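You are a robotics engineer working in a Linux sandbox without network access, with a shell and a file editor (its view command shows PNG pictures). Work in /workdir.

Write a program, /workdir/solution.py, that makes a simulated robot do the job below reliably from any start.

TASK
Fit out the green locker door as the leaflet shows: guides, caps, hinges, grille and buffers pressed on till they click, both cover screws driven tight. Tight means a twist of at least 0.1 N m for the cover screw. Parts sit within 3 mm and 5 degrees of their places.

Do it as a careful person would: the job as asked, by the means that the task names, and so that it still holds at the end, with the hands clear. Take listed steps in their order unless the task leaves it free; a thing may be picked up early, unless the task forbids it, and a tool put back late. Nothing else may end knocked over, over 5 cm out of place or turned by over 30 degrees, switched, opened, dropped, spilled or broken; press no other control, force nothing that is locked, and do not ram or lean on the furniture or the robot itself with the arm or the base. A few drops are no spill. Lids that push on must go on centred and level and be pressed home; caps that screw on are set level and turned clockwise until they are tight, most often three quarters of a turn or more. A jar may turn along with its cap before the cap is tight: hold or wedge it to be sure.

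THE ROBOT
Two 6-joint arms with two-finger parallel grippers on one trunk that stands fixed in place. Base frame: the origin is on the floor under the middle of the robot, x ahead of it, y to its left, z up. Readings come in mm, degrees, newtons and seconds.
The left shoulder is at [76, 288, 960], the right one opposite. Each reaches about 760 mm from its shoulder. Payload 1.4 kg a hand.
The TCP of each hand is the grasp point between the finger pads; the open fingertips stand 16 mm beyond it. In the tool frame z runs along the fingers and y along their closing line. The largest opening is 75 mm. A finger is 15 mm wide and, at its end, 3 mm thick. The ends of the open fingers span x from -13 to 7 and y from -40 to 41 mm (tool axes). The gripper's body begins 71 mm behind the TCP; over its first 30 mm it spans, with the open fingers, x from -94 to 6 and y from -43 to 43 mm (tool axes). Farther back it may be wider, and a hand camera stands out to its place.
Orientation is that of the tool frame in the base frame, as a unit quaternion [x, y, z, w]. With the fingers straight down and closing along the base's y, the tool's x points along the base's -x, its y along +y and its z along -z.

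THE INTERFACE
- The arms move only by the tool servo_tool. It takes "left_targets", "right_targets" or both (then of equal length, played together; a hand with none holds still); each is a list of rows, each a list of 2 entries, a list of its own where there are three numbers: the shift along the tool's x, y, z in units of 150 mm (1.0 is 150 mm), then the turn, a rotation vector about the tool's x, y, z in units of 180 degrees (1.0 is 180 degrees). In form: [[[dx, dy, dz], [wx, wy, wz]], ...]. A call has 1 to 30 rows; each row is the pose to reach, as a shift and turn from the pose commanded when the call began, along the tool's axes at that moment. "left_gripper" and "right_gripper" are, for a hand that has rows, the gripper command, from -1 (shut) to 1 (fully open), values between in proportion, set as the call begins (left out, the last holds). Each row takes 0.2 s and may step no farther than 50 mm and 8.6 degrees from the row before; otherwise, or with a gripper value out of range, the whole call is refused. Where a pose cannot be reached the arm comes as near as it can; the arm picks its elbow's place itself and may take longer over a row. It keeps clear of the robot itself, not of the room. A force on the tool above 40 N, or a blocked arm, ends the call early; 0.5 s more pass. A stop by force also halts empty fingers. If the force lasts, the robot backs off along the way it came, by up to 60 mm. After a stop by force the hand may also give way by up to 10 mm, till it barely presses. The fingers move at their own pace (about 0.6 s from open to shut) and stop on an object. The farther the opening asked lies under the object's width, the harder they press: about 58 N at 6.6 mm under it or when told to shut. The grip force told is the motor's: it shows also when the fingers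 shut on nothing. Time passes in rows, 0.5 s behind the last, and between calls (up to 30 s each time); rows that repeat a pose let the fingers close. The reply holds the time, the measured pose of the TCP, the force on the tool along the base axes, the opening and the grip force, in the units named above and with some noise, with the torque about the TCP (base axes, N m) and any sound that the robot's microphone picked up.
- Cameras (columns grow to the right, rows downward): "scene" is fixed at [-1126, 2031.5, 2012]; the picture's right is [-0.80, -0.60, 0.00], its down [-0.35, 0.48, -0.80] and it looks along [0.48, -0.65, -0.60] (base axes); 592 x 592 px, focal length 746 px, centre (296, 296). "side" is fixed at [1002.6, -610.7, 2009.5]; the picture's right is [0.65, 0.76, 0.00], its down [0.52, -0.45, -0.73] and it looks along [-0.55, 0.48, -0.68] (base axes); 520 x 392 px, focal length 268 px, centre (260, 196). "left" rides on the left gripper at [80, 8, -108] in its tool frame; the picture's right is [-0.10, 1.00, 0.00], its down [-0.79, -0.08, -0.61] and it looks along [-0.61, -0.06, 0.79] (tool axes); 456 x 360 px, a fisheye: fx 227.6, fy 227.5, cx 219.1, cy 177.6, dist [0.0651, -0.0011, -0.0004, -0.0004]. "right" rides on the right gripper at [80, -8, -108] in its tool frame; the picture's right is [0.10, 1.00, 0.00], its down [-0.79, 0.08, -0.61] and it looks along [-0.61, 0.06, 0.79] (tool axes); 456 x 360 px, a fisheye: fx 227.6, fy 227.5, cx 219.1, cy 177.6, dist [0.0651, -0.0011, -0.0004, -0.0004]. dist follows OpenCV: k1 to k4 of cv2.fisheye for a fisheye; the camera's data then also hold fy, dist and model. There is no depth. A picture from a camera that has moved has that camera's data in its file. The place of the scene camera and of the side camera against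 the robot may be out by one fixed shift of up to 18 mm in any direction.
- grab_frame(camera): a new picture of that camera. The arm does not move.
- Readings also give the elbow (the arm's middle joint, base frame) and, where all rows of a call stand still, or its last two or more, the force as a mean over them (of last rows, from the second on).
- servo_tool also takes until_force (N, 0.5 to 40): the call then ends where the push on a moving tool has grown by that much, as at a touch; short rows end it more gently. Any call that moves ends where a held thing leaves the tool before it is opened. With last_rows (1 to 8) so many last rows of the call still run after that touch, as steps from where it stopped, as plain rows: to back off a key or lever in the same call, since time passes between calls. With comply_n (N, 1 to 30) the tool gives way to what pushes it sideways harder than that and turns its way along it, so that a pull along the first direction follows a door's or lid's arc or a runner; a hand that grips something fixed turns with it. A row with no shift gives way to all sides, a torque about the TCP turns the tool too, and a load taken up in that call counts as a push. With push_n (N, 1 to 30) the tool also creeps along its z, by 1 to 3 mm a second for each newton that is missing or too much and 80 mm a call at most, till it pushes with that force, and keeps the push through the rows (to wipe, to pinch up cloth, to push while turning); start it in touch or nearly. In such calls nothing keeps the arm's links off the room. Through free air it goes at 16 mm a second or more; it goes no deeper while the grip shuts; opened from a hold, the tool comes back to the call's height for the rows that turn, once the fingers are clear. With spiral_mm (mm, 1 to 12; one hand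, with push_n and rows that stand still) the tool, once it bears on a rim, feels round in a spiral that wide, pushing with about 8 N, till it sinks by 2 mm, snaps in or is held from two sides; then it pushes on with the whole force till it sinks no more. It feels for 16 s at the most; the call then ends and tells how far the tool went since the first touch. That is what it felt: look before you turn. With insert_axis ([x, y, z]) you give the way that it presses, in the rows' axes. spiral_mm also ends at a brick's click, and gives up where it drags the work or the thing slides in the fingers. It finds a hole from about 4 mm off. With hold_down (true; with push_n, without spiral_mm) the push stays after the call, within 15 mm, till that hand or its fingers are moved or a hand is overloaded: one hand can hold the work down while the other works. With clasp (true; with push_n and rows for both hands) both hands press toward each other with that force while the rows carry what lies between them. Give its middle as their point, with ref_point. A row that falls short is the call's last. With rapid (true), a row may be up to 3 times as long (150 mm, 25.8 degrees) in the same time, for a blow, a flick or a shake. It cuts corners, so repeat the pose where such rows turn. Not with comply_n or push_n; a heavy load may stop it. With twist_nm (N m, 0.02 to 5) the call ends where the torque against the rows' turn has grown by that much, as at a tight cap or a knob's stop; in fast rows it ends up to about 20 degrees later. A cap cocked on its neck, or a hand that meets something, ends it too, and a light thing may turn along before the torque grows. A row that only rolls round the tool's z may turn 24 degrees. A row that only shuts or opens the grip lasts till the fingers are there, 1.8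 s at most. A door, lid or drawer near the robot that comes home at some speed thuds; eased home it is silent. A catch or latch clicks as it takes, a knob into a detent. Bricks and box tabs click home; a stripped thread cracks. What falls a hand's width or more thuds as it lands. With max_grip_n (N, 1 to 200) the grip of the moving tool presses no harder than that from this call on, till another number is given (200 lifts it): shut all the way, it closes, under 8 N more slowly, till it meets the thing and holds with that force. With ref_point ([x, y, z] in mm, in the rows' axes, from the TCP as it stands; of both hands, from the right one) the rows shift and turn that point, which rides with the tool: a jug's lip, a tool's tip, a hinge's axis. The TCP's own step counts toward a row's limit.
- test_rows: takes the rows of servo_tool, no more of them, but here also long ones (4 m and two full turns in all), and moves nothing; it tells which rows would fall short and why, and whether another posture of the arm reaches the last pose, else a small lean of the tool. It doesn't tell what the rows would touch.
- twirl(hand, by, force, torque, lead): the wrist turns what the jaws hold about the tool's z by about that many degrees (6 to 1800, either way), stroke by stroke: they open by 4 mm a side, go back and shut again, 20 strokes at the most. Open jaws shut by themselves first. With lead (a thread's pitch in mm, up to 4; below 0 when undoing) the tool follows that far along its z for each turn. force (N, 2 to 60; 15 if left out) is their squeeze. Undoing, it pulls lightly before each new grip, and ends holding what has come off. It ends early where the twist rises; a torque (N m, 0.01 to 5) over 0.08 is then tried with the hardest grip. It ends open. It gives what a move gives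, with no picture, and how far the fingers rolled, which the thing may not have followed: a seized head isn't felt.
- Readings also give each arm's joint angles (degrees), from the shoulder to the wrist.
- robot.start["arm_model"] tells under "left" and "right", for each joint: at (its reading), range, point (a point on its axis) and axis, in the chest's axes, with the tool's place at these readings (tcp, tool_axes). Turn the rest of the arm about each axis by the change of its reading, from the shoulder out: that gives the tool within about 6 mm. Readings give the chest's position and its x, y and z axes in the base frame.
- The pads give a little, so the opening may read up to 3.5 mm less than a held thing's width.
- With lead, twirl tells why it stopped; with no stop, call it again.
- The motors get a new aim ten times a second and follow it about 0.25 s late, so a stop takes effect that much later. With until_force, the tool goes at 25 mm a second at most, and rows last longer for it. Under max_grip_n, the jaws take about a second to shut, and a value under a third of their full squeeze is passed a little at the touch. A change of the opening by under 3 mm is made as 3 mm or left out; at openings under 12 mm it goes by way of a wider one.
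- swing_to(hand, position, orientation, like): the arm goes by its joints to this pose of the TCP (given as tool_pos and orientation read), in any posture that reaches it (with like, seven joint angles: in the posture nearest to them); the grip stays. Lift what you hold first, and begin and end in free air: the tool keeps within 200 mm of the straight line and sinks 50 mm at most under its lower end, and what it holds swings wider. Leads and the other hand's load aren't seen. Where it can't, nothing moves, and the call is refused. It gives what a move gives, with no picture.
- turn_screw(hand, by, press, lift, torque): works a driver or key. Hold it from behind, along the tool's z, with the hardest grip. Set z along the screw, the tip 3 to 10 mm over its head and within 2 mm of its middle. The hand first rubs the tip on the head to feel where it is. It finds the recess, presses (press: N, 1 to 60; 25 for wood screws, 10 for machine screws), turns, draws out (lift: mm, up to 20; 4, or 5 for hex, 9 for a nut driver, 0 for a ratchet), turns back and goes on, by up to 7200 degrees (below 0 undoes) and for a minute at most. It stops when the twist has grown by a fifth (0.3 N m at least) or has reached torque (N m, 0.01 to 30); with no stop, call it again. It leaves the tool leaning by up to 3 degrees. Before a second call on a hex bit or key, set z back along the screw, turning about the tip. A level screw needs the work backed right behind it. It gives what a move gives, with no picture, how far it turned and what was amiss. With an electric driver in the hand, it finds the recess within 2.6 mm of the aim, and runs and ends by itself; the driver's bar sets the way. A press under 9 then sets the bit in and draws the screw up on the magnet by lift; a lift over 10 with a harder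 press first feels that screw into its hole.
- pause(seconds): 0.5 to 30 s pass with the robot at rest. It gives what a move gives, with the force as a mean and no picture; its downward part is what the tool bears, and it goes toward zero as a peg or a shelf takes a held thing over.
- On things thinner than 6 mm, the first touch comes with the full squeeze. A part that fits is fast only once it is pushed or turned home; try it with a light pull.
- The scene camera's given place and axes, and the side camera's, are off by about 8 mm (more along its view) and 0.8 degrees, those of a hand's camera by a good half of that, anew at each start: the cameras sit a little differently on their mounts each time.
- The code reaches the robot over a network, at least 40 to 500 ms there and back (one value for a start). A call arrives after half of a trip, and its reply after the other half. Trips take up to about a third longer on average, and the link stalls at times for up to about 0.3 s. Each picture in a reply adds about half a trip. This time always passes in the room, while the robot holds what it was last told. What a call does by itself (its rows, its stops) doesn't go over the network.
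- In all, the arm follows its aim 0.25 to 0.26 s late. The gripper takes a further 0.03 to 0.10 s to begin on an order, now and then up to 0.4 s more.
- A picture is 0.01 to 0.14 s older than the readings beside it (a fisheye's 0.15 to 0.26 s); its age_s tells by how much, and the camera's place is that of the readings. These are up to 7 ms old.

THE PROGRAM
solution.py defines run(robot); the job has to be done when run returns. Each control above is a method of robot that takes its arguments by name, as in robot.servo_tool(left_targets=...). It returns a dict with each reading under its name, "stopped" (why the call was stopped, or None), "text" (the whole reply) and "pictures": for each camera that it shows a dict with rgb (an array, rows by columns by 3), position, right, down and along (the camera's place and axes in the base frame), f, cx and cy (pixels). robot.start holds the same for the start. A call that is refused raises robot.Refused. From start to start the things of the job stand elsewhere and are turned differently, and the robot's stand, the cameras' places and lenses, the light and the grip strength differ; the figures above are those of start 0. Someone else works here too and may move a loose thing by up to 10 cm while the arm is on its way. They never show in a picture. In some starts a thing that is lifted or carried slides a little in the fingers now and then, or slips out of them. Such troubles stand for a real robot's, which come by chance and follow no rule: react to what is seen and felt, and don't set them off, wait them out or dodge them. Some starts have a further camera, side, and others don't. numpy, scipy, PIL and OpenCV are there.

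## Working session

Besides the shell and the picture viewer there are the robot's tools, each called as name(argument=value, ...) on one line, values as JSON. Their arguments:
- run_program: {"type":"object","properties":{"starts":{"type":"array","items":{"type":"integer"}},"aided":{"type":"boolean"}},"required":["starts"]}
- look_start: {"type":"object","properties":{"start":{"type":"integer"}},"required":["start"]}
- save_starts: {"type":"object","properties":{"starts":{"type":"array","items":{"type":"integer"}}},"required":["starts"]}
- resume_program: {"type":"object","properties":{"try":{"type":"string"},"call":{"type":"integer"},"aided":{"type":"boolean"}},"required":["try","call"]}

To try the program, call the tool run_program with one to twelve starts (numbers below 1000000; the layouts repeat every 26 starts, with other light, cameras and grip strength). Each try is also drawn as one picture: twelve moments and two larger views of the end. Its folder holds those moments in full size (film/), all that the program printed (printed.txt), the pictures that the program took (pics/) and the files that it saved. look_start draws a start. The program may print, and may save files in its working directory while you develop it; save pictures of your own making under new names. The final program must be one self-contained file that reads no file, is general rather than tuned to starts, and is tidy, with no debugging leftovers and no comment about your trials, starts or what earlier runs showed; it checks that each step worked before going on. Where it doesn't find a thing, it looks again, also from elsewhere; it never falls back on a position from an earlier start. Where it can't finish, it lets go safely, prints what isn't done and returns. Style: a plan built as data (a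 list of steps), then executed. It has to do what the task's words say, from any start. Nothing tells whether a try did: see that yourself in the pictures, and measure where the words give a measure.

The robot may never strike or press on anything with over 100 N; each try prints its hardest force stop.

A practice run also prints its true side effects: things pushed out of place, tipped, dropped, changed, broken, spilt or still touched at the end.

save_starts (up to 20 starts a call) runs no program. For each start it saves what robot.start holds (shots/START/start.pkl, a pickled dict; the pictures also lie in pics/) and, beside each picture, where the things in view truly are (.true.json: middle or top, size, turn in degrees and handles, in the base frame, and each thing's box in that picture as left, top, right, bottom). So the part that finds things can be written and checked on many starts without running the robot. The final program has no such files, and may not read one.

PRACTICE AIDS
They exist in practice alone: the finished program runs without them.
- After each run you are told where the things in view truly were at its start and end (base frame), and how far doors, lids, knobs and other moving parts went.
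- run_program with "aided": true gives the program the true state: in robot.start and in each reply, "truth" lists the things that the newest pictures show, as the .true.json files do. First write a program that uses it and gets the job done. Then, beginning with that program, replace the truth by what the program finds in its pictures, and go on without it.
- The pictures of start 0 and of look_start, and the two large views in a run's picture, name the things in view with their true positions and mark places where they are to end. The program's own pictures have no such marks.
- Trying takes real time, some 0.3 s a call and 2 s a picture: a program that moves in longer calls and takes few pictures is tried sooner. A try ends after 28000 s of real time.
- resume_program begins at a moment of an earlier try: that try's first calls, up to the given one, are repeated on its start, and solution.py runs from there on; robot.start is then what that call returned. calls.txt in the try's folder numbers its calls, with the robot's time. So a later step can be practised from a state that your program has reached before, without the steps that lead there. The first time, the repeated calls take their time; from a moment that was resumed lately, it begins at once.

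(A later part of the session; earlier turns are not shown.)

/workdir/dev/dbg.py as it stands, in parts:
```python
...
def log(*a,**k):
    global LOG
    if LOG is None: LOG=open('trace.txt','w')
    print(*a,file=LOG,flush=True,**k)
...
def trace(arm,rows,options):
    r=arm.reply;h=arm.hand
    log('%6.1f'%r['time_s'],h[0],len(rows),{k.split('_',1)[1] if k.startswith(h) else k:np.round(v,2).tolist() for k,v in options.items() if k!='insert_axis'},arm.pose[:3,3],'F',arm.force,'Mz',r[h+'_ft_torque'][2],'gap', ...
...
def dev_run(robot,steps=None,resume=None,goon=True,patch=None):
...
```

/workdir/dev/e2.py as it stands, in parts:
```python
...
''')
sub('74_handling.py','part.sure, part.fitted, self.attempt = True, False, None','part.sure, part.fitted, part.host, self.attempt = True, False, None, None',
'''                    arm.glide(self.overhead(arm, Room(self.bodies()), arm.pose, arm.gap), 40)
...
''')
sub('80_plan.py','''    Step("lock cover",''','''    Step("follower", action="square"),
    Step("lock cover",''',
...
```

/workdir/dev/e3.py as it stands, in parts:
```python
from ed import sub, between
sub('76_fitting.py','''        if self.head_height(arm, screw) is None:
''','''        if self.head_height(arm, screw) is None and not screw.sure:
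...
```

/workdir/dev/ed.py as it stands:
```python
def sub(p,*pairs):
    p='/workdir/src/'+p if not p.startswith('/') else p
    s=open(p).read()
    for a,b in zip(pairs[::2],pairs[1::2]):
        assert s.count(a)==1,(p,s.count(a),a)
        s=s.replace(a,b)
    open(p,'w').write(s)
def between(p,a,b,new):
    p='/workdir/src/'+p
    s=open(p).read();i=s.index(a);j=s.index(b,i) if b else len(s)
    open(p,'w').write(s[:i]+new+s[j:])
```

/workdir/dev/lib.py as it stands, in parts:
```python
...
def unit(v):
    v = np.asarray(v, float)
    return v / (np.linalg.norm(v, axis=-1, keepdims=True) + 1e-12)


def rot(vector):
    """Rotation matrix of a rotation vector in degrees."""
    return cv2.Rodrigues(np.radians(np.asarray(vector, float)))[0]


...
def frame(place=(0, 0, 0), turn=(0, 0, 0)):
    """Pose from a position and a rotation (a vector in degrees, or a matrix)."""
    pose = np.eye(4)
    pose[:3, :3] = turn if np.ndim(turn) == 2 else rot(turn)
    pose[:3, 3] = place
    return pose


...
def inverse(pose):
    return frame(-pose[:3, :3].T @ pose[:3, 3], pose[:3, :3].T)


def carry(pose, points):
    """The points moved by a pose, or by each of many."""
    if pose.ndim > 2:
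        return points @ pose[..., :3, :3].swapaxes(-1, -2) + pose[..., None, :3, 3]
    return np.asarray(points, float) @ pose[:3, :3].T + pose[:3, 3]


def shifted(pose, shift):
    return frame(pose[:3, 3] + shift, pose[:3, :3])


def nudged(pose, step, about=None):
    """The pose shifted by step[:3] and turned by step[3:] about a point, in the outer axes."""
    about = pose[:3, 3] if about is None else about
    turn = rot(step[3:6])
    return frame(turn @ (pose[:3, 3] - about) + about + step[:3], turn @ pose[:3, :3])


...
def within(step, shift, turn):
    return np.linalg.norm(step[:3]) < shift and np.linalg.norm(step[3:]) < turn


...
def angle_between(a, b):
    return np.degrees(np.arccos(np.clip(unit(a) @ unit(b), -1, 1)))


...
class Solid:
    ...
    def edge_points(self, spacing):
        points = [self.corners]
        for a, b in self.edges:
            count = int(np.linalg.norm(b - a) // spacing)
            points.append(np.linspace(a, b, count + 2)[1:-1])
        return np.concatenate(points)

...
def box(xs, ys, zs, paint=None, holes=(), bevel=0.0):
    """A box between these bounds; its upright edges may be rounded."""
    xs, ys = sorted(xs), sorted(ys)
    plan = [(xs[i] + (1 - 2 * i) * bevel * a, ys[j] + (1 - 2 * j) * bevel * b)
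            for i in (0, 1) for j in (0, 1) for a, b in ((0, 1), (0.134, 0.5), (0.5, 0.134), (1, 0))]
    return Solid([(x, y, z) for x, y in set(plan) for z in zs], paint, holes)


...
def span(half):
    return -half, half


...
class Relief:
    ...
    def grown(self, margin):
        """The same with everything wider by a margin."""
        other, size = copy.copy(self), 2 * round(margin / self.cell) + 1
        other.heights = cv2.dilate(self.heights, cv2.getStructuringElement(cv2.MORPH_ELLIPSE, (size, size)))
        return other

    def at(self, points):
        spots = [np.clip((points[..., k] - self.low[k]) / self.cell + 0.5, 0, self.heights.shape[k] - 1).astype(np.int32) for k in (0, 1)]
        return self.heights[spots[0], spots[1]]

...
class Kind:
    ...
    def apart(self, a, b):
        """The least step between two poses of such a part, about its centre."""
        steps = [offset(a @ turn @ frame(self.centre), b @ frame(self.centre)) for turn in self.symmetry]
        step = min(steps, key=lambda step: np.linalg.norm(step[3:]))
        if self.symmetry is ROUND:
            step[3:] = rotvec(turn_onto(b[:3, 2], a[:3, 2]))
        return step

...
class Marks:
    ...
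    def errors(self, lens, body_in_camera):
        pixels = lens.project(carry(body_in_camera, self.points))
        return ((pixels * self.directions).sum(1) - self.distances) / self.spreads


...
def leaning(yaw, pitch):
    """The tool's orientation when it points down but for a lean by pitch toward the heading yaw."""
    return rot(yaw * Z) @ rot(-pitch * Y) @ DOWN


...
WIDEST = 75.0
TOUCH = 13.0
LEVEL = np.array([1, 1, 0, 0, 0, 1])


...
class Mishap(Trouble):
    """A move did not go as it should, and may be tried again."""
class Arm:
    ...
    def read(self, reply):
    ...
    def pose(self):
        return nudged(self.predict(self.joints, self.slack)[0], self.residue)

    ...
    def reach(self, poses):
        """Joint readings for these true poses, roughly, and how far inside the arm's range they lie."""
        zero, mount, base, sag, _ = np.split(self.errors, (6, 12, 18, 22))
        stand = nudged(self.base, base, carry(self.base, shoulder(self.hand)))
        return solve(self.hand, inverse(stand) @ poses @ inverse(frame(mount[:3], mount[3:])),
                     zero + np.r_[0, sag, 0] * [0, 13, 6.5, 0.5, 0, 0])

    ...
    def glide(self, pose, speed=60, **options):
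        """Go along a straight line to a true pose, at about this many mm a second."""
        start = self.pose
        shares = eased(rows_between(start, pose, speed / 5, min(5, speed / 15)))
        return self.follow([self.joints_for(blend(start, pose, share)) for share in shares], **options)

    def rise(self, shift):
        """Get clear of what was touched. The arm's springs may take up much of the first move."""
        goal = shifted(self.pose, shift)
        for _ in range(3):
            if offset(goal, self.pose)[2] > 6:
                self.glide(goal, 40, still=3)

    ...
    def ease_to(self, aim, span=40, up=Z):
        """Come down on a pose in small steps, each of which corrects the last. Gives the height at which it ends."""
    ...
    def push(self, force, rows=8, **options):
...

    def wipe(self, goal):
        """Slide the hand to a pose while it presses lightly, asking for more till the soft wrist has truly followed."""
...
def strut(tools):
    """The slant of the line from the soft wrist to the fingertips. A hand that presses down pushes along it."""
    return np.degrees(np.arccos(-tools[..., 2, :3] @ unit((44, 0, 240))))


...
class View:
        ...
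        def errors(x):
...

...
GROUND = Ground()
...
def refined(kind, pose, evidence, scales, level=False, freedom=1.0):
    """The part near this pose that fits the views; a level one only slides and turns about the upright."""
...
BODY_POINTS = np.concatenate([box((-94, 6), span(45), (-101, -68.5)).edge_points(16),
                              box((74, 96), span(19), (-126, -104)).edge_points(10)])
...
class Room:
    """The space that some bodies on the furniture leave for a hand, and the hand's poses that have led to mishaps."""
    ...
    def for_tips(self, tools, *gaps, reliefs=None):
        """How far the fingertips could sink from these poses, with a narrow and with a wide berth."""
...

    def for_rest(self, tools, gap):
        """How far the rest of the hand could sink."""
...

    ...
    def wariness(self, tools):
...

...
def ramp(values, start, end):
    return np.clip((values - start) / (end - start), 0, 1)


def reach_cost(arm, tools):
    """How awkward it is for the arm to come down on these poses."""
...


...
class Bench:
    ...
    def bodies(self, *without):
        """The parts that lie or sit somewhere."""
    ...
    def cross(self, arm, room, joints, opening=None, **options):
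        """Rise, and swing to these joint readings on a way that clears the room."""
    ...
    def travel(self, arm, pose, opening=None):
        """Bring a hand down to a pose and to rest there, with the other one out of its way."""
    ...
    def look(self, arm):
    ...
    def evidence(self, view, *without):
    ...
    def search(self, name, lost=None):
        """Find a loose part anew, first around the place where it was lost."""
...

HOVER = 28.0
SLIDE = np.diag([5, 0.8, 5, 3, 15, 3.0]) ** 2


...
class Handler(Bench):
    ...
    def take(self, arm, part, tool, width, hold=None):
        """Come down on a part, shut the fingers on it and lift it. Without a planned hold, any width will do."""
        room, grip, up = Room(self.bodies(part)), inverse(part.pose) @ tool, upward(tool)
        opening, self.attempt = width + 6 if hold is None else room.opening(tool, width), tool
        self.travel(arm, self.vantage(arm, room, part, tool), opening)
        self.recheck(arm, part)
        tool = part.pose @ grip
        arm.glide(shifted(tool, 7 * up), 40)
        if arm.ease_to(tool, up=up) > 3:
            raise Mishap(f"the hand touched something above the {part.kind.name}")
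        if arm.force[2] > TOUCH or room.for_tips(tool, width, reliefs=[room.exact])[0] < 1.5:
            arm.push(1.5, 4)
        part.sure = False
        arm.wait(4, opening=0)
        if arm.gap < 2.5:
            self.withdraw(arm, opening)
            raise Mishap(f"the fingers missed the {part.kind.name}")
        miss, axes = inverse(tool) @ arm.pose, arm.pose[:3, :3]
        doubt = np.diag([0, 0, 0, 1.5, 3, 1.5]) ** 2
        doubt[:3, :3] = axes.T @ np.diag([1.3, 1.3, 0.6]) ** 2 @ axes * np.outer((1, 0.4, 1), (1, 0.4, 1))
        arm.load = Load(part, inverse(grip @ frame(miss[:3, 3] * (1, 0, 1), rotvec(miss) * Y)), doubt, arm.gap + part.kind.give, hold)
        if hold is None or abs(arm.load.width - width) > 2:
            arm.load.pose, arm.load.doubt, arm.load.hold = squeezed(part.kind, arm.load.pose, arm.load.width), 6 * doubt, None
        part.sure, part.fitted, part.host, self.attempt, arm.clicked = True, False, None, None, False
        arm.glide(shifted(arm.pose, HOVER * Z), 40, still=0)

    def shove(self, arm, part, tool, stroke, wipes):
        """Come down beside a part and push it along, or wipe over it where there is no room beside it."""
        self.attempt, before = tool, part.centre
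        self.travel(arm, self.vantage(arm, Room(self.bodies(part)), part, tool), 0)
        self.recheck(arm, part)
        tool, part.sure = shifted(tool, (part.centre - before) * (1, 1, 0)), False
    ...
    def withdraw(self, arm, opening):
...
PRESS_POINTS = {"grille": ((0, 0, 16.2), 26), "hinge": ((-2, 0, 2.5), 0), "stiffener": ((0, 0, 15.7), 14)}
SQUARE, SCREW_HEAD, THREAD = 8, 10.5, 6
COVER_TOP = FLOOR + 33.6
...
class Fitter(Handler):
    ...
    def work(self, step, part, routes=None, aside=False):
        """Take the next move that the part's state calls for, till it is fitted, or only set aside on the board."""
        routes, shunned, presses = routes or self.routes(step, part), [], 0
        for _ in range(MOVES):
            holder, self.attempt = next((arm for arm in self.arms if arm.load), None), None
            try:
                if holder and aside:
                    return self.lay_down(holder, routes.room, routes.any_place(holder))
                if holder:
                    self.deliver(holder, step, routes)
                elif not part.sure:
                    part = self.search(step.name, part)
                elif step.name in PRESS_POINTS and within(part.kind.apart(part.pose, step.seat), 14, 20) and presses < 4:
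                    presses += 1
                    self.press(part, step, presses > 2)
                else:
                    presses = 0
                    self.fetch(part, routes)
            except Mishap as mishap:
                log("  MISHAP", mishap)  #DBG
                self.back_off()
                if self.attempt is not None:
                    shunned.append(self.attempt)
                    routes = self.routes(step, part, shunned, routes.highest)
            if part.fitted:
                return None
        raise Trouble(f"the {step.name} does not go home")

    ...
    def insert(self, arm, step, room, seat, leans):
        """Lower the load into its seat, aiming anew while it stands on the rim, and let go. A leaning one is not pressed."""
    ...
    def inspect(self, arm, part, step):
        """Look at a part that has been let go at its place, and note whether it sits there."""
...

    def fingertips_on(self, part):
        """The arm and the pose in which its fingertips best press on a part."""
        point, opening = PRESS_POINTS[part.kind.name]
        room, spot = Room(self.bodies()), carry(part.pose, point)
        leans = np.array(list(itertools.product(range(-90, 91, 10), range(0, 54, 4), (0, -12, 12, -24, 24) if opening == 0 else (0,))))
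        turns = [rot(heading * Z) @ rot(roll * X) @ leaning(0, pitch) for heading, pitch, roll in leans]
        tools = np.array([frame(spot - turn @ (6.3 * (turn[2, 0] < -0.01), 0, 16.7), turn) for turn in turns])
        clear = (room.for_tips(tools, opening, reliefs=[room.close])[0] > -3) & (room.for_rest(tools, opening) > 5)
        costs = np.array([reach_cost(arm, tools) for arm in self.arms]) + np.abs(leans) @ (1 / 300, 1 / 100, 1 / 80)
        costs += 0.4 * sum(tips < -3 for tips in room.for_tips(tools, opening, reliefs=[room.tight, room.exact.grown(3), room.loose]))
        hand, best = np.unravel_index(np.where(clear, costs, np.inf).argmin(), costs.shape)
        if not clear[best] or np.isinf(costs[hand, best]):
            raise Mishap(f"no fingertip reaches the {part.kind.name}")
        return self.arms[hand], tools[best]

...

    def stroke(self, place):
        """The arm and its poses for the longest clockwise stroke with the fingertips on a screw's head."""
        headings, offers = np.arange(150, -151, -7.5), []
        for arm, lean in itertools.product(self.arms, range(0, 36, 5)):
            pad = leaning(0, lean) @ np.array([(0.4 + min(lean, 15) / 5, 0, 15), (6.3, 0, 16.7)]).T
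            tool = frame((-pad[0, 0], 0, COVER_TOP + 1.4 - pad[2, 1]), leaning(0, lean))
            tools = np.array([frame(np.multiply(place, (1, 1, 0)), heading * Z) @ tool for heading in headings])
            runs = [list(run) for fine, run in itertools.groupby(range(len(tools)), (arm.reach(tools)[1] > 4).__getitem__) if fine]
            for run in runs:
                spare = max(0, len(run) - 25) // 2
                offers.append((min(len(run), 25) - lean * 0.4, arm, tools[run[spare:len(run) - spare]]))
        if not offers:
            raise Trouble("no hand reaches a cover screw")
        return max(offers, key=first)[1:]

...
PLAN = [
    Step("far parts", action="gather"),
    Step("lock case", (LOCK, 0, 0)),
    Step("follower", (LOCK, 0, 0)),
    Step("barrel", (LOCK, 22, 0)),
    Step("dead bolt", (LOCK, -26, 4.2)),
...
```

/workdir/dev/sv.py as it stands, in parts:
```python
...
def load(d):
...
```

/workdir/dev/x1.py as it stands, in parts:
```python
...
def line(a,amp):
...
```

```bash
cd /workdir; cat src/66_routes.py; ls runs/036_start97 runs/036_start97/pics | head -40
```

```text
# ---------------------------------------------------------------- grips and routes

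ROLL = 5
RELEASE = 3.5
EASY_REACH = 645
TIP_POINTS = GRIPPERS["left"][1].solids[0].edge_points(5) * (1, 1.15, 1) + 2 * Z
HEEL = Solid([(x, y, z) for x, z in ((-48, -29.5), (-58, -39), (-94, -49), (-94, -68), (-48, -68)) for y in (0, 21)])
SHANK_POINTS = np.concatenate([solid.edge_points(12) for solid in (*GRIPPERS["left"][1].solids[1:3], HEEL)])
BODY_POINTS = np.concatenate([box((-94, 6), span(45), (-101, -68.5)).edge_points(16),
                              box((74, 96), span(19), (-126, -104)).edge_points(10)])


def finger_points(points, *gaps):
    """Points of one finger, on both fingers at these openings."""
    return np.concatenate([(points + Y * np.asarray(gap)[..., None, None] / 2) * (1, side, 1) for gap in gaps for side in BOTH], -2)


class Grips:
    """The ways to hold a kind of part, as poses of the tool in its frame. The pinch lies at one of several places on the pads."""

    def __init__(self, kind):
        rolls = np.array([frame(turn=Y * angle) for angle in range(0, 360, ROLL)])
        ways = [(pinch, side, pad) for pinch in kind.pinches for side in BOTH for pad in pinch.pads]
        poses, costs = [], []
        for pinch, side, (x, z, cost) in ways:
            poses.append(frame(pinch.centre, turn_onto(Y, side * pinch.axis)) @ rolls @ frame((-x, 0, -z)))
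            fingers = carry(poses[-1], finger_points(np.r_[TIP_POINTS, SHANK_POINTS], pinch.width + 1.5))
            room = np.minimum(kind.model.distance(fingers).min(1), kind.model.distance(carry(poses[-1], BODY_POINTS)).min(1) - 3)
            deeper = carry(poses[-1], finger_points(TIP_POINTS + 2.5 * Z, pinch.width + 1.5))
            foot_hidden = (poses[-1][:, :3, 3] * poses[-1][:, :3, 0]).sum(1) > 30
            costs.append(np.where(room > 0, pinch.cost + cost + 0.5 * (kind.model.distance(deeper).min(1) < 0) + 0.4 * foot_hidden, np.inf))
        self.poses, self.costs = np.concatenate(poses), np.concatenate(costs)
        self.axes = np.repeat([pinch.axis for pinch, _, _ in ways], len(rolls), 0)
        self.widths = np.repeat([pinch.width for pinch, _, _ in ways], len(rolls))
        self.ways = ways  #DBG


grips_of = functools.cache(Grips)


class Room:
    """The space that some bodies on the furniture leave for a hand, and the hand's poses that have led to mishaps."""

    def __init__(self, bodies, shunned=()):
        self.exact, self.shunned = copy.deepcopy(GROUND), list(shunned)
        for body in bodies:
            self.exact.add(*body)
        self.close, self.tight, self.loose = (self.exact.grown(margin) for margin in (1, 2, 5))

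    def for_tips(self, tools, *gaps, reliefs=None):
        """How far the fingertips could sink from these poses, with a narrow and with a wide berth."""
        tips = carry(tools, finger_points(TIP_POINTS, *gaps).astype(np.float32))
        return [relief.clearance(tips) for relief in reliefs or (self.tight, self.loose)]

    def for_rest(self, tools, gap):
        """How far the rest of the hand could sink."""
        return np.minimum(*(self.loose.clearance(carry(tools, points.astype(np.float32)))
                            for points in (finger_points(SHANK_POINTS, gap), BODY_POINTS)))

    def cost(self, tools, width):
        opened = min(width + 2 * RELEASE, WIDEST)
        (tips, berth), rest = self.for_tips(tools, width, opened), self.for_rest(tools, opened)
        cost = 0.6 * ramp(tips, 3, -0.5) ** 2 + 0.3 * (berth < -1) + 0.6 * ramp(rest, 12, 2) ** 2
        return np.where((tips > -0.5) & (rest > 2), cost + self.wariness(tools), np.inf)

    def wariness(self, tools):
        return sum(np.exp(-(((tools - pose) / (0.3, 0.3, 0.3, 15)) ** 2).sum((-2, -1))) for pose in self.shunned)

    def opening(self, tool, width):
        """The widest of some openings around this width for which the fingertips have room."""
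        openings = [min(width + 2 * slack, WIDEST) for slack in (8, 6, RELEASE)]
        room = [min(self.for_tips(tool, width, (width + each) / 2, each)[0], self.for_rest(tool, each), 1) for each in openings]
        return next(each for each, clear in zip(openings, room) if clear >= room[-1] - 0.3)

    def free_spots(self, width, highest, count=18):
        """Places on the board, or as high up as the door's floor, with this much bare ground around them, the roomiest first."""
        grid = level_grid(BOARD.low, BOARD.high, 4, 0)
        heights = self.tight.at(grid)
        bare = (cv2.morphologyEx(heights, cv2.MORPH_GRADIENT, np.ones((3, 3))) < 0.5) & (heights > -1) & (heights < highest + 0.2)
        room = cv2.distanceTransform(np.pad(bare, 1).astype(np.uint8), cv2.DIST_L2, 5)[1:-1, 1:-1] * 4 + 4
        spots = []
        while len(spots) < count and room.max() > width:
            spots.append(grid[np.unravel_index(room.argmax(), room.shape)])
            room[np.linalg.norm(grid - spots[-1], axis=-1) < 65] = 0
        return spots


def ramp(values, start, end):
    return np.clip((values - start) / (end - start), 0, 1)


def reach_cost(arm, tools):
    """How awkward it is for the arm to come down on these poses."""
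    above = tools.copy()
    above[:, 2, 3] += 30
    margin = np.minimum(arm.reach(tools)[1], arm.reach(above)[1] + 0.5)
    return np.where(margin > 1, 0.6 * ramp(margin, 12, 1) ** 2, np.inf)


@dataclass
class Holds:
    """Ways to have a part in a hand at some places: which place, which arm and grip, the tool's pose and the cost."""
    places: np.ndarray
    holds: np.ndarray
    tools: np.ndarray
    costs: np.ndarray

    @staticmethod
    def joined(many):
        return Holds(*map(np.concatenate, zip(*(vars(each).values() for each in many))))

    def only(self, chosen):
        return Holds(*(values[chosen] for values in vars(self).values()))


def cheapest(keys, costs, size):
    best = np.full(size, np.inf)
    np.minimum.at(best, keys, costs)
    return best


def holds_at(kind, poses, arms, room, slant):
    """The holds of a part at these poses, with the closing line no steeper than the slant."""
    grips, poses = grips_of(kind), np.reshape(poses, (-1, 1, 4, 4))
    if kind.symmetry is ROUND:
        spins = np.arctan2(poses[:, 0, 2, 1], poses[:, 0, 2, 0]) + np.pi / 2
        poses = poses @ np.reshape([frame(turn=Z * np.degrees(spin)) for spin in spins], poses.shape)
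    poses = (poses @ np.array(kind.symmetry)).reshape(-1, 4, 4).astype(np.float32)
    upward, slopes = (poses[:, 2, :3] @ grips.poses[:, :3, k].T.astype(np.float32) for k in (2, 1))
    needed = (np.arange(len(poses)) % len(kind.symmetry) == 0)[:, None] | (grips.axes[:, 2] == 0)
    rows, picks = np.nonzero((upward < -0.55) & (np.abs(slopes) < np.sin(np.radians(slant))) & np.isfinite(grips.costs) & needed)
    tools = poses[rows] @ grips.poses[picks].astype(np.float32)
    corners = carry(tools, np.array([(6.3, 0, 16.7), (-5.5, 0, 16.7), (96, 0, -104), (-94, 0, -49)], np.float32))
    likely = np.flatnonzero(GROUND.clearance(corners) > -4)
    costs = np.full((len(arms), len(tools)), np.inf)
    costs[:, likely] = [reach_cost(arm, tools[likely]) for arm in arms]
    for width in np.unique(grips.widths):
        mine = np.flatnonzero(np.isfinite(costs).any(0) & (grips.widths[picks] == width))
        for some in np.array_split(mine, 1 + len(mine) // 500):
            costs[:, some] += room.cost(tools[some], width)
    costs += grips.costs[picks] + 0.25 * (upward[rows, picks] + 1) + 1.5 * np.abs(slopes[rows, picks])
    hands, chosen = np.nonzero(np.isfinite(costs))
    return Holds(rows[chosen] // len(kind.symmetry), hands * len(grips.poses) + picks[chosen], tools[chosen], costs[hands, chosen])


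class Routes:
    """The cheapest ways to bring a part from any hold to one of its goals, with put-downs on the way where they help."""

    LEG = 1.2

    def __init__(self, kind, goals, arms, room, highest=FLOOR, pressed=False):
        self.kind, self.arms, self.room, self.highest, self.grips = kind, arms, room, highest, grips_of(kind)
        self.size = len(arms) * len(self.grips.poses)
        self.goals, self.stops, self.spots, self.rests = [pose for pose, _ in goals], None, [], None
        self.ends = holds_at(kind, self.goals, arms, room, 45)
        self.ends.costs += np.array([cost for _, cost in goals])[self.ends.places] + (2.5 if pressed else 0.4) * (strut(self.ends.tools) / 45) ** 2
        self.to_go = cheapest(self.ends.holds, self.ends.costs, self.size)

    def allow_stops(self):
        kind, poses, steadiness = self.kind, [], []
        width = min(kind.model.radius, np.median(kind.model.high - kind.model.low) / 2 + 12)
        self.spots = self.room.free_spots(width, self.highest) or self.room.free_spots(width / 2, self.highest)
        for spot in self.spots:
            for rest, steady in kind.rests:
                for pose in kind.headings(rest, 15) if steady > 10 else ():
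                    pose = shifted(pose, spot + Z * self.room.exact.at(spot))
                    points = carry(pose, kind.filling[::7])
                    if np.ptp(self.room.loose.at(points)) < 0.5 and np.ptp(self.room.exact.at(points)) < 0.5:
                        poses.append(pose)
                        steadiness.append(steady)
        picks = holds_at(kind, poses, self.arms, self.room, 12)
        steady, rolls, drops = np.array(steadiness)[picks.places], 360 // ROLL, []
        for tilt in range(-3, 4):
            drop = picks.only(steady * 0.5 > abs(tilt) * ROLL * (1 + (steady < 15)))
            drop.holds += (drop.holds + tilt) % rolls - drop.holds % rolls
            drop.costs += self.LEG + (3 + 20 * abs(tilt)) / np.array(steadiness)[drop.places] * 0.5
            drops.append(drop.only(np.isfinite(self.grips.costs[drop.holds % len(self.grips.poses)])))
        self.stops, direct = Holds.joined(drops), self.to_go
        for _ in range(5):
            onward = cheapest(picks.places, picks.costs + self.to_go[picks.holds], len(poses))
            self.to_go = np.minimum(direct, cheapest(self.stops.holds, self.stops.costs + onward[self.stops.places], self.size))
        self.stops.costs += onward[self.stops.places]
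        self.rests = np.reshape(poses, (-1, 4, 4)), onward

    def best_pick(self, pose):
        """The cost of the best route from this pose, its first hold and the tool's pose for that."""
        picks = holds_at(self.kind, [pose], self.arms, self.room, 35)
        if not len(picks.costs):
            return np.inf, None, None
        if self.stops is None and (picks.costs + self.to_go[picks.holds]).min() > self.LEG + 0.8:
            self.allow_stops()
        costs = picks.costs + self.to_go[picks.holds]
        return costs.min(), picks.holds[costs.argmin()], squared(picks.tools[costs.argmin()])

    def best_place(self, hold):
        """Where a part in this hold goes next: its pose, and the number of the goal, or None for a put-down."""
        offers = [(each.costs[k], each, k) for each in (self.ends, self.stops) if each is not None
                  for k in np.flatnonzero(each.holds == hold)]
        cost, each, k = min(offers, key=first, default=(np.inf, None, None))
        if np.isinf(cost):
            return None, None
        return squared(each.tools[k]) @ inverse(self.grips.poses[hold % len(self.grips.poses)]), each.places[k] if each is self.ends else None

    def onward_costs(self, poses):
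        """The cost of going on after a part is let go in these poses, all over one spot."""
        rests, onward = self.rests
        near = np.linalg.norm(carry(rests, self.kind.centre[None])[:, 0, :2] - carry(poses[0], self.kind.centre)[:2], axis=1) < 5
        turns = (rests[near, None] @ np.array(self.kind.symmetry))[..., :3, :3]
        angles = np.degrees(np.arccos(np.clip((np.einsum("pij,rsij->prs", poses[:, :3, :3], turns).max(2) - 1) / 2, -1, 1)))
        return np.min(onward[near] + angles / 15, axis=1, initial=6)

    def any_place(self, arm):
        """A pose on free ground in which the hand can leave its load, however it holds it, and from which a route goes on."""
        if self.stops is None:
            self.allow_stops()
        load, kind, room, offers = arm.load, self.kind, self.room, []
        floors = np.array([(rest @ turn)[2, :3] for rest, steadiness in kind.rests for turn in kind.symmetry if steadiness > -1])
        for lean, spot in itertools.product(range(-35, 51, 5), self.spots):
            poses = np.array([frame(turn=leaning(heading, lean)) @ load.pose for heading in range(-150, 151, 15)])
            poses[:, :3, 3] += spot - carry(poses, kind.centre[None])[:, 0]
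            points = carry(poses, kind.skin[::3])
            poses[:, 2, 3] -= room.exact.clearance(points)
            tools = poses @ inverse(load.pose)
            drops = np.maximum(0, 0.5 - room.for_tips(tools, load.width, load.width + 2 * RELEASE)[0])
            tools[:, 2, 3] += drops
            tilt = np.degrees(np.arccos(np.clip(floors @ poses[0, 2, :3], -1, 1).max()))
            costs = (reach_cost(arm, tools) + room.cost(tools, load.width) + np.ptp(room.loose.at(points), axis=1)
                     + drops / 3 + tilt / 25 + abs(lean - 5) / 100 + 0.7 * self.onward_costs(poses))
            offers.append((costs.min(), tools[costs.argmin()] @ load.pose))
        cost, pose = min(offers, key=first, default=(np.inf, None))
        log(" any place %.1f" % cost)  #DBG
        if np.isinf(cost):
            raise Trouble(f"there is no room to lay the {kind.name} down")
        return pose


def on_pads(points, inset):
    """Which points, in the tool's frame, lie between the pads by at least the inset."""
    x, z = points[..., 0], points[..., 2]
    return (x < 6.3 - inset) & (z < 16 - inset) & (z > -12) & (x - z > -21.5 + 1.4 * inset)


def rough_grips(part, arms, room):
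    """Grips that need not fit a part's faces, for getting it out of a tight place: cost, arm, tool's pose and opening."""
    kind = part.kind
    points = carry(part.pose, kind.filling[np.random.default_rng(0).permutation(len(kind.filling))[:900]]).astype(np.float32)
    found = []
    for heading in range(0, 360, 12):
        ahead, leans = rot(heading * Z)[:, 0], np.array(list(itertools.product(range(-40, 53, 6), range(-28, 29, 7))))
        turns = np.array([frame(turn=rot(heading * Z) @ rot(roll * X) @ leaning(0, pitch)) for pitch, roll in leans], np.float32)
        for along in np.linspace(-1, 1, 7) * min(0.7 * kind.model.radius, 14):
            tools, middle = turns.copy(), part.centre + along * ahead
            near = points[np.abs((points - middle) @ ahead) < 9]
            if len(near) < 20:
                continue
            tools[:, :3, 3] = middle - tools[:, :3, :3] @ (0, 0, 12)
            across = (near - tools[:, None, :3, 3]) @ tools[:, :3, 1:2]
            tools[:, :3, 3] += tools[:, :3, 1] * (across.max(1) + across.min(1)) / 2
            gaps = np.ptp(across, axis=1)[:, 0] + 6
            sinks = np.minimum(room.for_tips(tools, gaps - 8, gaps, reliefs=[room.close])[0] - 0.8, room.for_rest(tools, gaps) - 2)
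            tools[:, 2, 3] -= np.minimum(sinks, 3)
            reaches = np.array([reach_cost(arm, tools) for arm in arms])
            for k in np.flatnonzero(np.isfinite(reaches).any(0) & (gaps < WIDEST)):
                local = carry(inverse(tools[k]), points)
                held, around = local[on_pads(local, 1)], local[on_pads(local, -2.5)]
                if len(held) < 15:
                    continue
                sides = [held[side * held[:, 1] > (side * held[:, 1]).max() - 0.7] for side in BOTH]
                line = sides[0].mean(0) - sides[1].mean(0)
                wedge = max((side * around[:, 1]).max() - (side * held[:, 1]).max() for side in BOTH)
                spare = gaps[k] / 2 - np.abs(around[:, 1]).max()
                cost = (angle_between(line, Y) / 25) ** 2 + (wedge / 1.3) ** 2 + 8 / np.sqrt(len(held)) + abs(leans[k, 1]) / 50 + abs(along) / 30
                if spare > 1.5 and line[1] > 3:
                    found.append((cost + reaches[:, k].min() + room.wariness(tools[k]), arms[reaches[:, k].argmin()], squared(tools[k]), gaps[k]))
    found = sorted(found, key=first)[:150]
    return sorted(((cost + 0.5 * sum(tips < 0 for tips in room.for_tips(tool, gap, gap + 3)), arm, tool, gap)
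                   for cost, arm, tool, gap in found), key=first)


def remoteness(arms, spot):
    """How far a spot lies beyond the easy reach of both arms."""
    return min(np.linalg.norm(arm.outward(spot)) for arm in arms) - EASY_REACH


def easing_shifts(part, arms, room):
    """Free ways along the ground to where a part would be nearer or less hemmed in, each with what it gains."""
    points, berths = carry(part.pose, part.kind.skin), [room.exact.grown(margin) for margin in (3, 6, 9, 12)]

    def hardship(shift):
        hemmed = sum(np.mean(berth.at(points + shift) > points[:, 2].min() + 3) for berth in berths)
        return max(remoteness(arms, part.centre + shift), 0) / 20 + hemmed + np.linalg.norm(shift) / 250

    for heading in range(0, 360, 20):
        way = rot(heading * Z)[:, 0]
        free = [way * length for length in (10, 25, 60, 120) if GROUND.at(part.centre + way * (length + 14)) >= TABLE
                and room.exact.clearance(points + np.linspace(way * 4, way * length, 12)[:, None]).min() > -2]
        if free:
            shift = min(free, key=hardship)
            yield hardship(0 * Z) - hardship(shift), shift


def shoves(part, arms, room):
    """Ways to shove a part with the shut fingertips: cost, arm, tool's first pose, its stroke, and whether it wipes over the top."""
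    points, found = carry(part.pose, part.kind.skin) - part.centre, []
    crowded = copy.deepcopy(room.close)
    crowded.add(*part.body)
    for (gain, shift), arm in itertools.product(list(easing_shifts(part, arms, room)), arms):
        way, outward = unit(shift), unit(arm.outward(part.centre))
        angles = np.mgrid[-45:46:15, 0:61:4, -90:91:15].reshape(3, -1).T
        turns = turn_onto(X, outward) @ Rotation.from_euler("ZYZ", angles * (1, -1, 1), degrees=True).as_matrix() @ DOWN
        for gap, beyond in itertools.product((5, 9, 13), (0, 4)):
            back = gap - (points @ way).min()
            tools = np.tile(np.eye(4), (len(turns), 1, 1))
            tools[:, :3, :3] = turns
            tools[:, :3, 3] = part.centre - back * way + beyond * outward + (points[:, 2].min() + 4) * Z - turns @ (0.4, 0, 15.5)
            near = np.flatnonzero(arm.reach(tools)[1] > 1)[::1 + 4 * (remoteness([arm], part.centre) < 0)]
            if gain <= 0 or not len(near):
                continue
            tools, stroke = tools[near], shift + (gap - 3) * way
            later = [frame(stroke * share) @ tools for share in (0, 0.3, 0.6, 1)]
            rise = np.maximum(2 - np.min([room.for_rest(each, 0) for each in later], 0), 1 - room.for_tips(later[-1], 0, reliefs=[room.close])[0])
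            start = np.maximum(rise, 1 - room.for_tips(tools, 0, reliefs=[crowded])[0])
            tools[:, 2, 3] += start
            costs = (np.maximum(reach_cost(arm, tools), reach_cost(arm, frame(stroke) @ tools)) + room.wariness(tools) - gain
                     + 3 * (np.maximum(rise, 0) / np.ptp(points[:, 2])) ** 2 + np.clip((start - rise) / 2, 0, 1) + (start - rise) / 12 + gap / 40 - beyond / 15
                     + np.abs(angles[near]) @ (1 / 300, 1 / 200, 1 / 400))
            best = costs.argmin()
            found.append((costs[best], arm, tools[best], stroke, start[best] > rise[best] + 2))
    return sorted((each for each in found if np.isfinite(each[0])), key=first)
runs/036_start97:
calls.txt
film
film.png
o
pics
printed.txt
solution.py
state15.pkl
state99.pkl
trace.txt

runs/036_start97/pics:
1254_right.json
1254_right.png
1257_right.json
1257_right.png
1269_right.json
1269_right.png
1286_right.json
1286_right.png
1288_right.json
1288_right.png
1305_right.json
1305_right.png
1307_right.json
1307_right.png
1324_right.json
1324_right.png
1326_right.json
1326_right.png
1345_right.json
1345_right.png
1347_right.json
1347_right.png
1369_right.json
1369_right.png
1371_right.json
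1371_right.png
1387_right.json
```

```bash
cd /workdir/dev; cat > g1.py <<'E'
import pickle,numpy as np,lib,dbg
from lib import *
f,k,n=pickle.load(open('/workdir/runs/036_start97/state15.pkl','rb'))
f.ground=GROUND
g=[p for p in f.parts if p.kind.name=='grille'][0]
g.pose=PLAN[15].seat
arm,tool=f.fingertips_on(g)
print(arm.hand,tool[:3,3],'pitch',np.degrees(np.arctan2(np.hypot(*tool[:2,2]),-tool[2,2])),'head',np.degrees(np.arctan2(tool[1,2],tool[0,2])),strut(tool),arm.reach(tool))
room=Room(f.bodies())
print('rest',room.for_rest(tool,26))
B=carry(tool,BODY_POINTS);c=B[:,2]-room.exact.at(B);i=c.argmin();print(BODY_POINTS[i],B[i],c[i])
print(carry(tool,np.array([(6.3,13,16.7),(6.3,-13,16.7)])))
B=carry(tool,box((74, 96), span(19), (-126, -104)).edge_points(10));print(B.min(0),B.max(0))
for a in f.arms: print(a.hand,a.errors.round(1))
E
python g1.py; sed -n 1,3p /workdir/runs/036_start97/calls.txt; grep -n "push_n" /workdir/runs/036_start97/calls.txt | tail -60 | cut -c1-200 | head -20
```

```text
right [68.9  0.  35.4] pitch 44.0 head 0.0 33.611142184530735 (array([ 23.8,  64.8, -33.7, -76.1, -13.4, -14.7]), np.float64(15.881361224032753))
rest 7.113456544824231
[  96.   19. -104.] [-72.4  19.   43.5] 7.113456544824231
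[[ 76.  13.  19.]
 [ 76. -13.  19.]]
[-87.7 -19.   43.5] [-56.5  19.   74.6]
left [  0.    0.9  -0.5  -1.5  -0.4  -0.2  -0.1  -0.   -2.3  -0.2  -0.6   0.  -10.5   3.9 -11.7  -0.1  -1.    0.2   0.    0.1   0.2   0.9  -0.2   0.   -0.1  -0.3  -0.   -0.2]
right [ 0.1  0.6 -0.9  4.3 -2.9 -3.7  0.4  0.2 -1.9  0.3 -0.7  0.1  6.2 21.8 26.3  0.2 -0.7  0.7  0.   0.1  0.2  0.5 -0.2  0.1 -0.1 -0.1  0.  -0.4]
1 1.6 s servo_tool
2 5.8 s servo_tool
3 6.2 s grab_frame
```

```bash
cd /workdir; cat > dev/g2.py <<'E'
import glob,re,numpy as np
out=[]
for t in sorted(glob.glob('/workdir/runs/0[23][0-9]_*/trace.txt')):
    if t<'/workdir/runs/027':continue
    L=open(t).read().split('\n');step=''
    for i,l in enumerate(L):
        if l.startswith('# '): step=l[2:22]
        if re.match(r" *[0-9.]+ [lr] 4 \{'gripper': -1.0\}",l):
            m=re.search(r'F \[([^\]]*)\]',L[i+1]);m0=re.search(r'F \[([^\]]*)\]',l)
            if m and 'gripper' not in L[i+1]: out.append((float(m.group(1).split()[2]),float(m0.group(1).split()[2]),t.split('/')[3],step,L[i+1].split()[0]))
out.sort()
for o in out[:10]: print(o)
print(len(out),np.percentile([o[0] for o in out],[5,25,50,75,95]))
E
python dev/g2.py; grep -n -B3 -A3 "held thing left" runs/036_start97/trace.txt | cut -c1-170 | head -12
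```

```text
(-11.7, -0.2, '036_start97', '15 fit grille call 1', '2837.4')
(-7.7, 4.7, '027_start8', '1 fit lock case call', '240.2')
(-6.7, 2.8, '032_start97', '1 fit lock case call', '210.4')
(-6.5, 3.0, '027_start9', '17 fit stiffener cal', '2482.9')
(-6.4, 4.5, '027_start7', '1 fit lock case call', '290.3')
(-6.2, 2.7, '027_start9', '9 fit lock cover cal', '1125.4')
(-6.1, -0.1, '032_start78', '11 fit cover screw c', '869.8')
(-6.0, 3.0, '027_start9', '17 fit stiffener cal', '2282.8')
(-5.9, 2.1, '027_start8', '17 fit stiffener cal', '2710.3')
(-5.9, 4.8, '027_start9', '17 fit stiffener cal', '2230.9')
386 [-5.5 -4.6 -3.9 -3.3 -1.9]
170- any place 2.4
171-2839.1 r 1 {} [ 68.2 -26.4  46.4] F [  3.3  -2.  -12.3] Mz 1.36 gap 50.4 48.0  
172-   way 5 0
173:2841.5 r 25 {} [ 85.3 -22.  130.5] F [ 1.5  1.3 -0.1] Mz 0.02 gap 0.0 42.6 stopped in row 4 (right hand): the held thing left the tool; the commanded pose is now the 
174:  MISHAP stopped in row 4 (right hand): the held thing left the tool; the commanded pose is now the measured one
175-2843.0 r 3 {} [ 85.3 -22.  130.5] F [1.8 0.8 0.4] Mz 0.01 gap 0.0 42.6  
176-   way 1 0
177-2845.6 r 8 {'gripper': 1.0} [93.4  0.6 65.8] F [ 1.8 -0.3  2.2] Mz 0.1 gap 74.8 0.1  
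```

```bash
cd /workdir/dev; cat ed.py; grep -n "^def \|^class " ../src/10_geometry.py; sed -n '/^def within/,/^$/p;/^def frame/,/^$/p;/^def rot(/,/^$/p;/^def nudged/,/^$/p;/^def leaning/,/^$/p' ../src/10_geometry.py ../src/40_kinematics.py
```

```text
def sub(p,*pairs):
    p='/workdir/src/'+p if not p.startswith('/') else p
    s=open(p).read()
    for a,b in zip(pairs[::2],pairs[1::2]):
        assert s.count(a)==1,(p,s.count(a),a)
        s=s.replace(a,b)
    open(p,'w').write(s)
def between(p,a,b,new):
    p='/workdir/src/'+p
    s=open(p).read();i=s.index(a);j=s.index(b,i) if b else len(s)
    open(p,'w').write(s[:i]+new+s[j:])
23:def first(items):
27:def unit(v):
32:def rot(vector):
37:def rotvec(matrix):
48:def frame(place=(0, 0, 0), turn=(0, 0, 0)):
56:def squared(pose):
62:def inverse(pose):
66:def carry(pose, points):
73:def shifted(pose, shift):
77:def nudged(pose, step, about=None):
84:def offset(pose, origin):
89:def within(step, shift, turn):
93:def blend(a, b, share):
97:def lever(arm, axes=np.eye(3)):
102:def angle_between(a, b):
106:def turn_onto(a, b):
114:def least_squares(residuals, prior, start=None, knee=2.0, rounds=6):
130:class Solid:
157:def box(xs, ys, zs, paint=None, holes=(), bevel=0.0):
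165:def peg(centre, profile, paint=None, holes=(), axis=2, sides=16):
174:def rod(centre, radius, heights, paint=None, holes=(), axis=2, sides=16):
178:def span(half):
182:class Model:
225:class Relief:
def rot(vector):
    """Rotation matrix of a rotation vector in degrees."""
    return cv2.Rodrigues(np.radians(np.asarray(vector, float)))[0]

def frame(place=(0, 0, 0), turn=(0, 0, 0)):
    """Pose from a position and a rotation (a vector in degrees, or a matrix)."""
    pose = np.eye(4)
    pose[:3, :3] = turn if np.ndim(turn) == 2 else rot(turn)
    pose[:3, 3] = place
    return pose

def nudged(pose, step, about=None):
    """The pose shifted by step[:3] and turned by step[3:] about a point, in the outer axes."""
    about = pose[:3, 3] if about is None else about
    turn = rot(step[3:6])
    return frame(turn @ (pose[:3, 3] - about) + about + step[:3], turn @ pose[:3, :3])

def within(step, shift, turn):
    return np.linalg.norm(step[:3]) < shift and np.linalg.norm(step[3:]) < turn

def leaning(yaw, pitch):
    """The tool's orientation when it points down but for a lean by pitch toward the heading yaw."""
    return rot(yaw * Z) @ rot(-pitch * Y) @ DOWN
```

```bash
cd /workdir/dev; cat > e1.py <<'E'
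from ed import sub, between
between('76_fitting.py','    def fingertips_on(self, part):','    def stroke(self, place):','''    def fingertips_on(self, part, room):
        """The arm, the pose and the opening with which its fingertips best press on a part."""
        (point, spread), offers = PRESS_POINTS[part.kind.name], []
        for opening in {spread, 0}:
            leans = np.array(list(itertools.product(range(-90, 91, 10), range(0, 54, 3), (0,) if opening else range(-36, 37, 9))))
            tools = np.array([frame(turn=rot(heading * Z) @ rot(roll * X) @ leaning(0, pitch)) for heading, pitch, roll in leans])
            tips = carry(tools, FINGERTIP)
            lowest = np.exp(-5 * (tips - tips.min(1, keepdims=True))[..., 2:])
            spot = carry(part.pose, point)
            tools[:, :3, 3] = spot - (tips * lowest).sum(1) / lowest.sum(1)
            sagged = np.array([nudged(tool, np.r_[-3 * Z, 13 * np.cross(-Z, tool[:3, :3] @ STRUT)], spot) for tool in tools])
            spare = np.minimum(room.for_rest(tools, opening), room.for_rest(sagged, opening))
            costs = np.array([reach_cost(arm, tools) for arm in self.arms]) + np.abs(leans) @ (1 / 300, 1 / 300, 1 / 150)
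            costs += 1.5 * (strut(tools) / 45) ** 2 + 2 * ramp(spare, 8, -2) + 0.3 * (opening < spread) + room.wariness(tools)
            costs += 0.4 * sum(tips < -3 for tips in room.for_tips(tools, opening, reliefs=[room.tight, room.exact.grown(3), room.loose]))
            costs[:, (room.for_tips(tools, opening, reliefs=[room.close])[0] < -3) | (spare < -2)] = np.inf
            hand, best = np.unravel_index(costs.argmin(), costs.shape)
            log("  fingertips %.1f" % costs.min(), hand, opening, leans[best], "strut %.0f spare %.0f" % (strut(tools[best]), spare[best]))  #DBG
            offers.append((costs.min(), self.arms[hand], tools[best], opening))
        if np.isinf(min(offers, key=first)[0]):
            raise Mishap(f"no fingertip reaches the {part.kind.name}")
        return min(offers, key=first)[1:]

    def press(self, part, step, shunned, feeling):
        """Slide a part that lies on its seat into line with the fingertips, and press it home if it was nearly in line."""
        arm, tool, opening = self.fingertips_on(part, Room(self.bodies(), shunned))
        grip = inverse(part.pose) @ tool
        self.travel(arm, shifted(tool, HOVER * Z), opening)
        part.pose = refined(part.kind, part.pose, [self.evidence(self.look(arm), part)], (2, 1, 1), False, 0.15).pose
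        arm.glide(shifted(part.pose @ grip, 9 * Z), 40)
        arm.ease_to(shifted(part.pose @ grip, 2 * Z))
        arm.clicked, miss = False, part.kind.apart(step.seat, part.pose) * LEVEL
        log("  press", part.kind.apart(step.seat, part.pose))  #DBG
        if not within(part.kind.apart(step.seat, part.pose), 2.3, 3.5):
            if step.framed and angle_between(part.pose[:3, 2], Z) > 3.5 and not feeling:
                miss[:2] += 2.5 * unit(part.pose[:2, 2])
            goal = nudged(arm.pose, 1.1 * miss, part.centre)
            arm.push(2, 6)
            arm.wipe(goal)
            part.pose = nudged(part.pose, miss / 2, part.centre)
            if feeling and not arm.clicked and strut(arm.pose) < 35:
                arm.push(8, 10, spiral_mm=3)
        if within(miss, 2.5, 4) and not arm.clicked:
            shunned.append(tool)
            arm.push(step.push + 4 * feeling)
            arm.push(1, 5)
        part.fitted = arm.clicked
        arm.rise(HOVER * Z)
        self.inspect(arm, part, step)

''')
sub('76_fitting.py','''                elif step.name in PRESS_POINTS and within(part.kind.apart(part.pose, step.seat), 14, 20) and presses < 4:
                    presses += 1
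                    self.press(part, step, presses > 2)
''','''                elif step.name in PRESS_POINTS and within(part.kind.apart(part.pose, step.seat), *(14, 20) if presses < 4 else (2.3, 3.5)):
                    presses += 1
                    self.press(part, step, shunned, presses > 2)
''','SQUARE, SCREW_HEAD, THREAD','FINGERTIP = np.array([(x, y, 16.7) for x in (-5.5, 6.3) for y in (-2.6, 2.6)])\nSQUARE, SCREW_HEAD, THREAD')
sub('50_arm.py','''    """The slant of the line from the soft wrist to the fingertips. A hand that presses down pushes along it."""
    return np.degrees(np.arccos(-tools[..., 2, :3] @ unit((44, 0, 240))))''','''    """The slant of the line from the soft wrist to the fingertips. A hand that presses down pushes along it."""
    return np.degrees(np.arccos(-tools[..., 2, :3] @ STRUT))''','TOUCH = 13.0\n','TOUCH = 13.0\nSTRUT = unit((44, 0, 240))\n')
sub('80_plan.py','push=23','push=25')
sub('74_handling.py','''        arm.glide(shifted(arm.pose, HOVER * Z), 40, still=0)

    def shove''','''        arm.glide(shifted(arm.pose, HOVER * Z), 40, still=0)
        if arm.force[2] < -STUCK:
            self.attempt, part.sure = tool, False
            self.withdraw(arm, opening)
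            raise Mishap(f"the {part.kind.name} does not come free")

    def shove''','HOVER = 28.0\n','HOVER = 28.0\nSTUCK = 10.5\n')
E
python e1.py; python build.py; cat > g1.py <<'E'
import pickle,numpy as np,lib,dbg,time,sys
from lib import *
lib.log=print
for run in ['036_start97/state15','032_start79/state15','032_start78/state15','027_start7/state14','027_start9/state14']:
    f,k,n=pickle.load(open('/workdir/runs/%s.pkl'%run,'rb'))
    f.ground=GROUND;print(run)
    for k in (15,16,17,18):
        g=[p for p in f.parts if p.kind.name==PLAN[k].name and not p.fitted][0]
        g.pose=PLAN[k].seat;g.fitted=True;t=time.time()
        print(k);arm,tool,o=f.fingertips_on(g,Room(f.bodies()))
    print(time.time()-t)
E
python g1.py
```

```text
036_start97/state15
15
  fingertips 1.2 1 0 [-10  33  18] strut 29 spare 10
  fingertips 1.1 1 26 [10 36  0] strut 26 spare 10
16
  fingertips 1.5 0 0 [-70  36  27] strut 37 spare 15
17
  fingertips 1.1 1 0 [-90   0  27] strut 29 spare 13
18
  fingertips 0.7 1 0 [ 0 30  0] strut 20 spare 20
  fingertips 0.4 1 14 [ 0 30  0] strut 20 spare 20
0.33628201484680176
032_start79/state15
15
  fingertips 1.1 0 0 [-10  36   0] strut 26 spare 10
  fingertips 0.8 0 26 [-10  36   0] strut 26 spare 10
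16
  fingertips 1.1 0 0 [-80  15  18] strut 19 spare 23
17
  fingertips 1.1 1 0 [-90   0  27] strut 29 spare 13
18
  fingertips 0.6 0 0 [-10  27   0] strut 17 spare 21
  fingertips 0.3 0 14 [-10  27   0] strut 17 spare 21
0.32654738426208496
032_start78/state15
15
  fingertips 0.7 1 0 [ 0 30  0] strut 20 spare 20
  fingertips 0.4 1 26 [ 0 30  0] strut 20 spare 20
16
  fingertips 1.1 1 0 [ 90  18 -27] strut 28 spare 19
17
  fingertips 1.0 1 0 [80 21 -9] strut 14 spare 18
18
  fingertips 0.4 1 0 [ 0 18  0] strut 8 spare 23
  fingertips 0.1 1 14 [ 0 18  0] strut 8 spare 23
0.32593512535095215
027_start7/state14
15
  fingertips 1.1 0 0 [-10  36   0] strut 26 spare 10
  fingertips 0.8 0 26 [-10  36   0] strut 26 spare 10
16
  fingertips 1.1 0 0 [-80  15  18] strut 19 spare 23
17
  fingertips 1.1 1 0 [-90   0  27] strut 29 spare 13
18
  fingertips 0.6 0 0 [-10  27   0] strut 17 spare 21
  fingertips 0.3 0 14 [-10  27   0] strut 17 spare 21
0.351550817489624
027_start9/state14
15
  fingertips 0.6 1 0 [ 0 27  0] strut 17 spare 21
  fingertips 0.3 1 26 [ 0 27  0] strut 17 spare 21
16
  fingertips 0.9 0 0 [-80  15   9] strut 10 spare 16
17
  fingertips 0.9 1 0 [-80  15   9] strut 10 spare 16
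18
  fingertips 0.4 1 0 [ 0 18  0] strut 8 spare 23
  fingertips 0.1 1 14 [ 0 18  0] strut 8 spare 23
0.34092235565185547
```

```bash
cd /workdir; cat > solution.py <<'E'
import sys; sys.path.insert(0,'/workdir/dev')
import lib,dbg
def patch(f): f.ground=lib.GROUND
def run(robot):
    dbg.dev_run(robot,steps=[15,16],resume='/workdir/runs/032_start97/state15.pkl',patch=patch)
E
```

```text
(no output)
```

resume_program(try="032_start97", call=1184)

```text
start 97: the program ran to its end; ended at 2947 s after 175 calls; force stops 4, the hardest at 42 N; side effects: none; picture: runs/037_start97/film.png
truly, at the start (base frame, mm): lock case middle [450.0, 149.0, 757.0], turned 177.0 degrees; latch follower middle [369.0, 230.0, 754.0], turned 154.0 degrees; profile barrel middle [597.0, 184.0, 765.0], turned -74.0 degrees; dead bolt middle [652.0, 215.0, 764.0], turned 102.0 degrees; flat latch rod middle [590.0, 275.0, 766.0], turned 0.0 degrees; flat latch rod middle [590.0, 325.0, 766.0], turned 0.0 degrees; green lock cover middle [439.0, -473.0, 768.0], turned 94.0 degrees; door stiffener middle [423.0, -70.0, 760.0], turned -90.0 degrees; rod guide middle [367.0, 78.0, 748.0], turned 136.0 degrees; push cap middle [605.0, -281.0, 761.0], turned 80.0 degrees; clip-on hinge middle [392.0, -303.0, 765.0], turned 7.0 degrees; cover screw middle [445.0, -258.0, 756.0], turned 58.0 degrees; rod guide middle [442.0, 301.0, 760.0], turned 130.0 degrees; push cap middle [643.0, -308.0, 761.0], turned -146.0 degrees; clip-on hinge middle [532.0, -386.0, 765.0], turned 33.0 degrees; cover screw middle [379.0, -273.0, 744.0], turned -177.0 degrees
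truly, at the end (base frame, mm): lock case middle [531.0, -71.0, 762.0], turned -90.0 degrees; flat latch rod middle [545.0, -156.0, 774.0], turned -90.0 degrees; flat latch rod middle [516.0, 15.0, 773.0], turned 90.0 degrees; green lock cover middle [530.0, -71.0, 774.0], turned 91.0 degrees; door stiffener middle [423.0, -70.0, 760.0], turned -90.0 degrees; rod guide middle [545.0, -206.0, 771.0], turned -91.0 degrees; clip-on hinge middle [394.0, -310.0, 765.0], turned 7.0 degrees; cover screw middle [530.0, -3.0, 785.0], turned 158.0 degrees; rod guide middle [516.0, 64.0, 770.0], turned 90.0 degrees; clip-on hinge middle [665.0, 36.0, 776.0], turned -90.0 degrees; vent grille middle [662.0, -72.0, 771.0], turned 90.0 degrees; amber screwdriver middle [568.0, -472.0, 772.0], turned 0.0 degrees
failed: []
```

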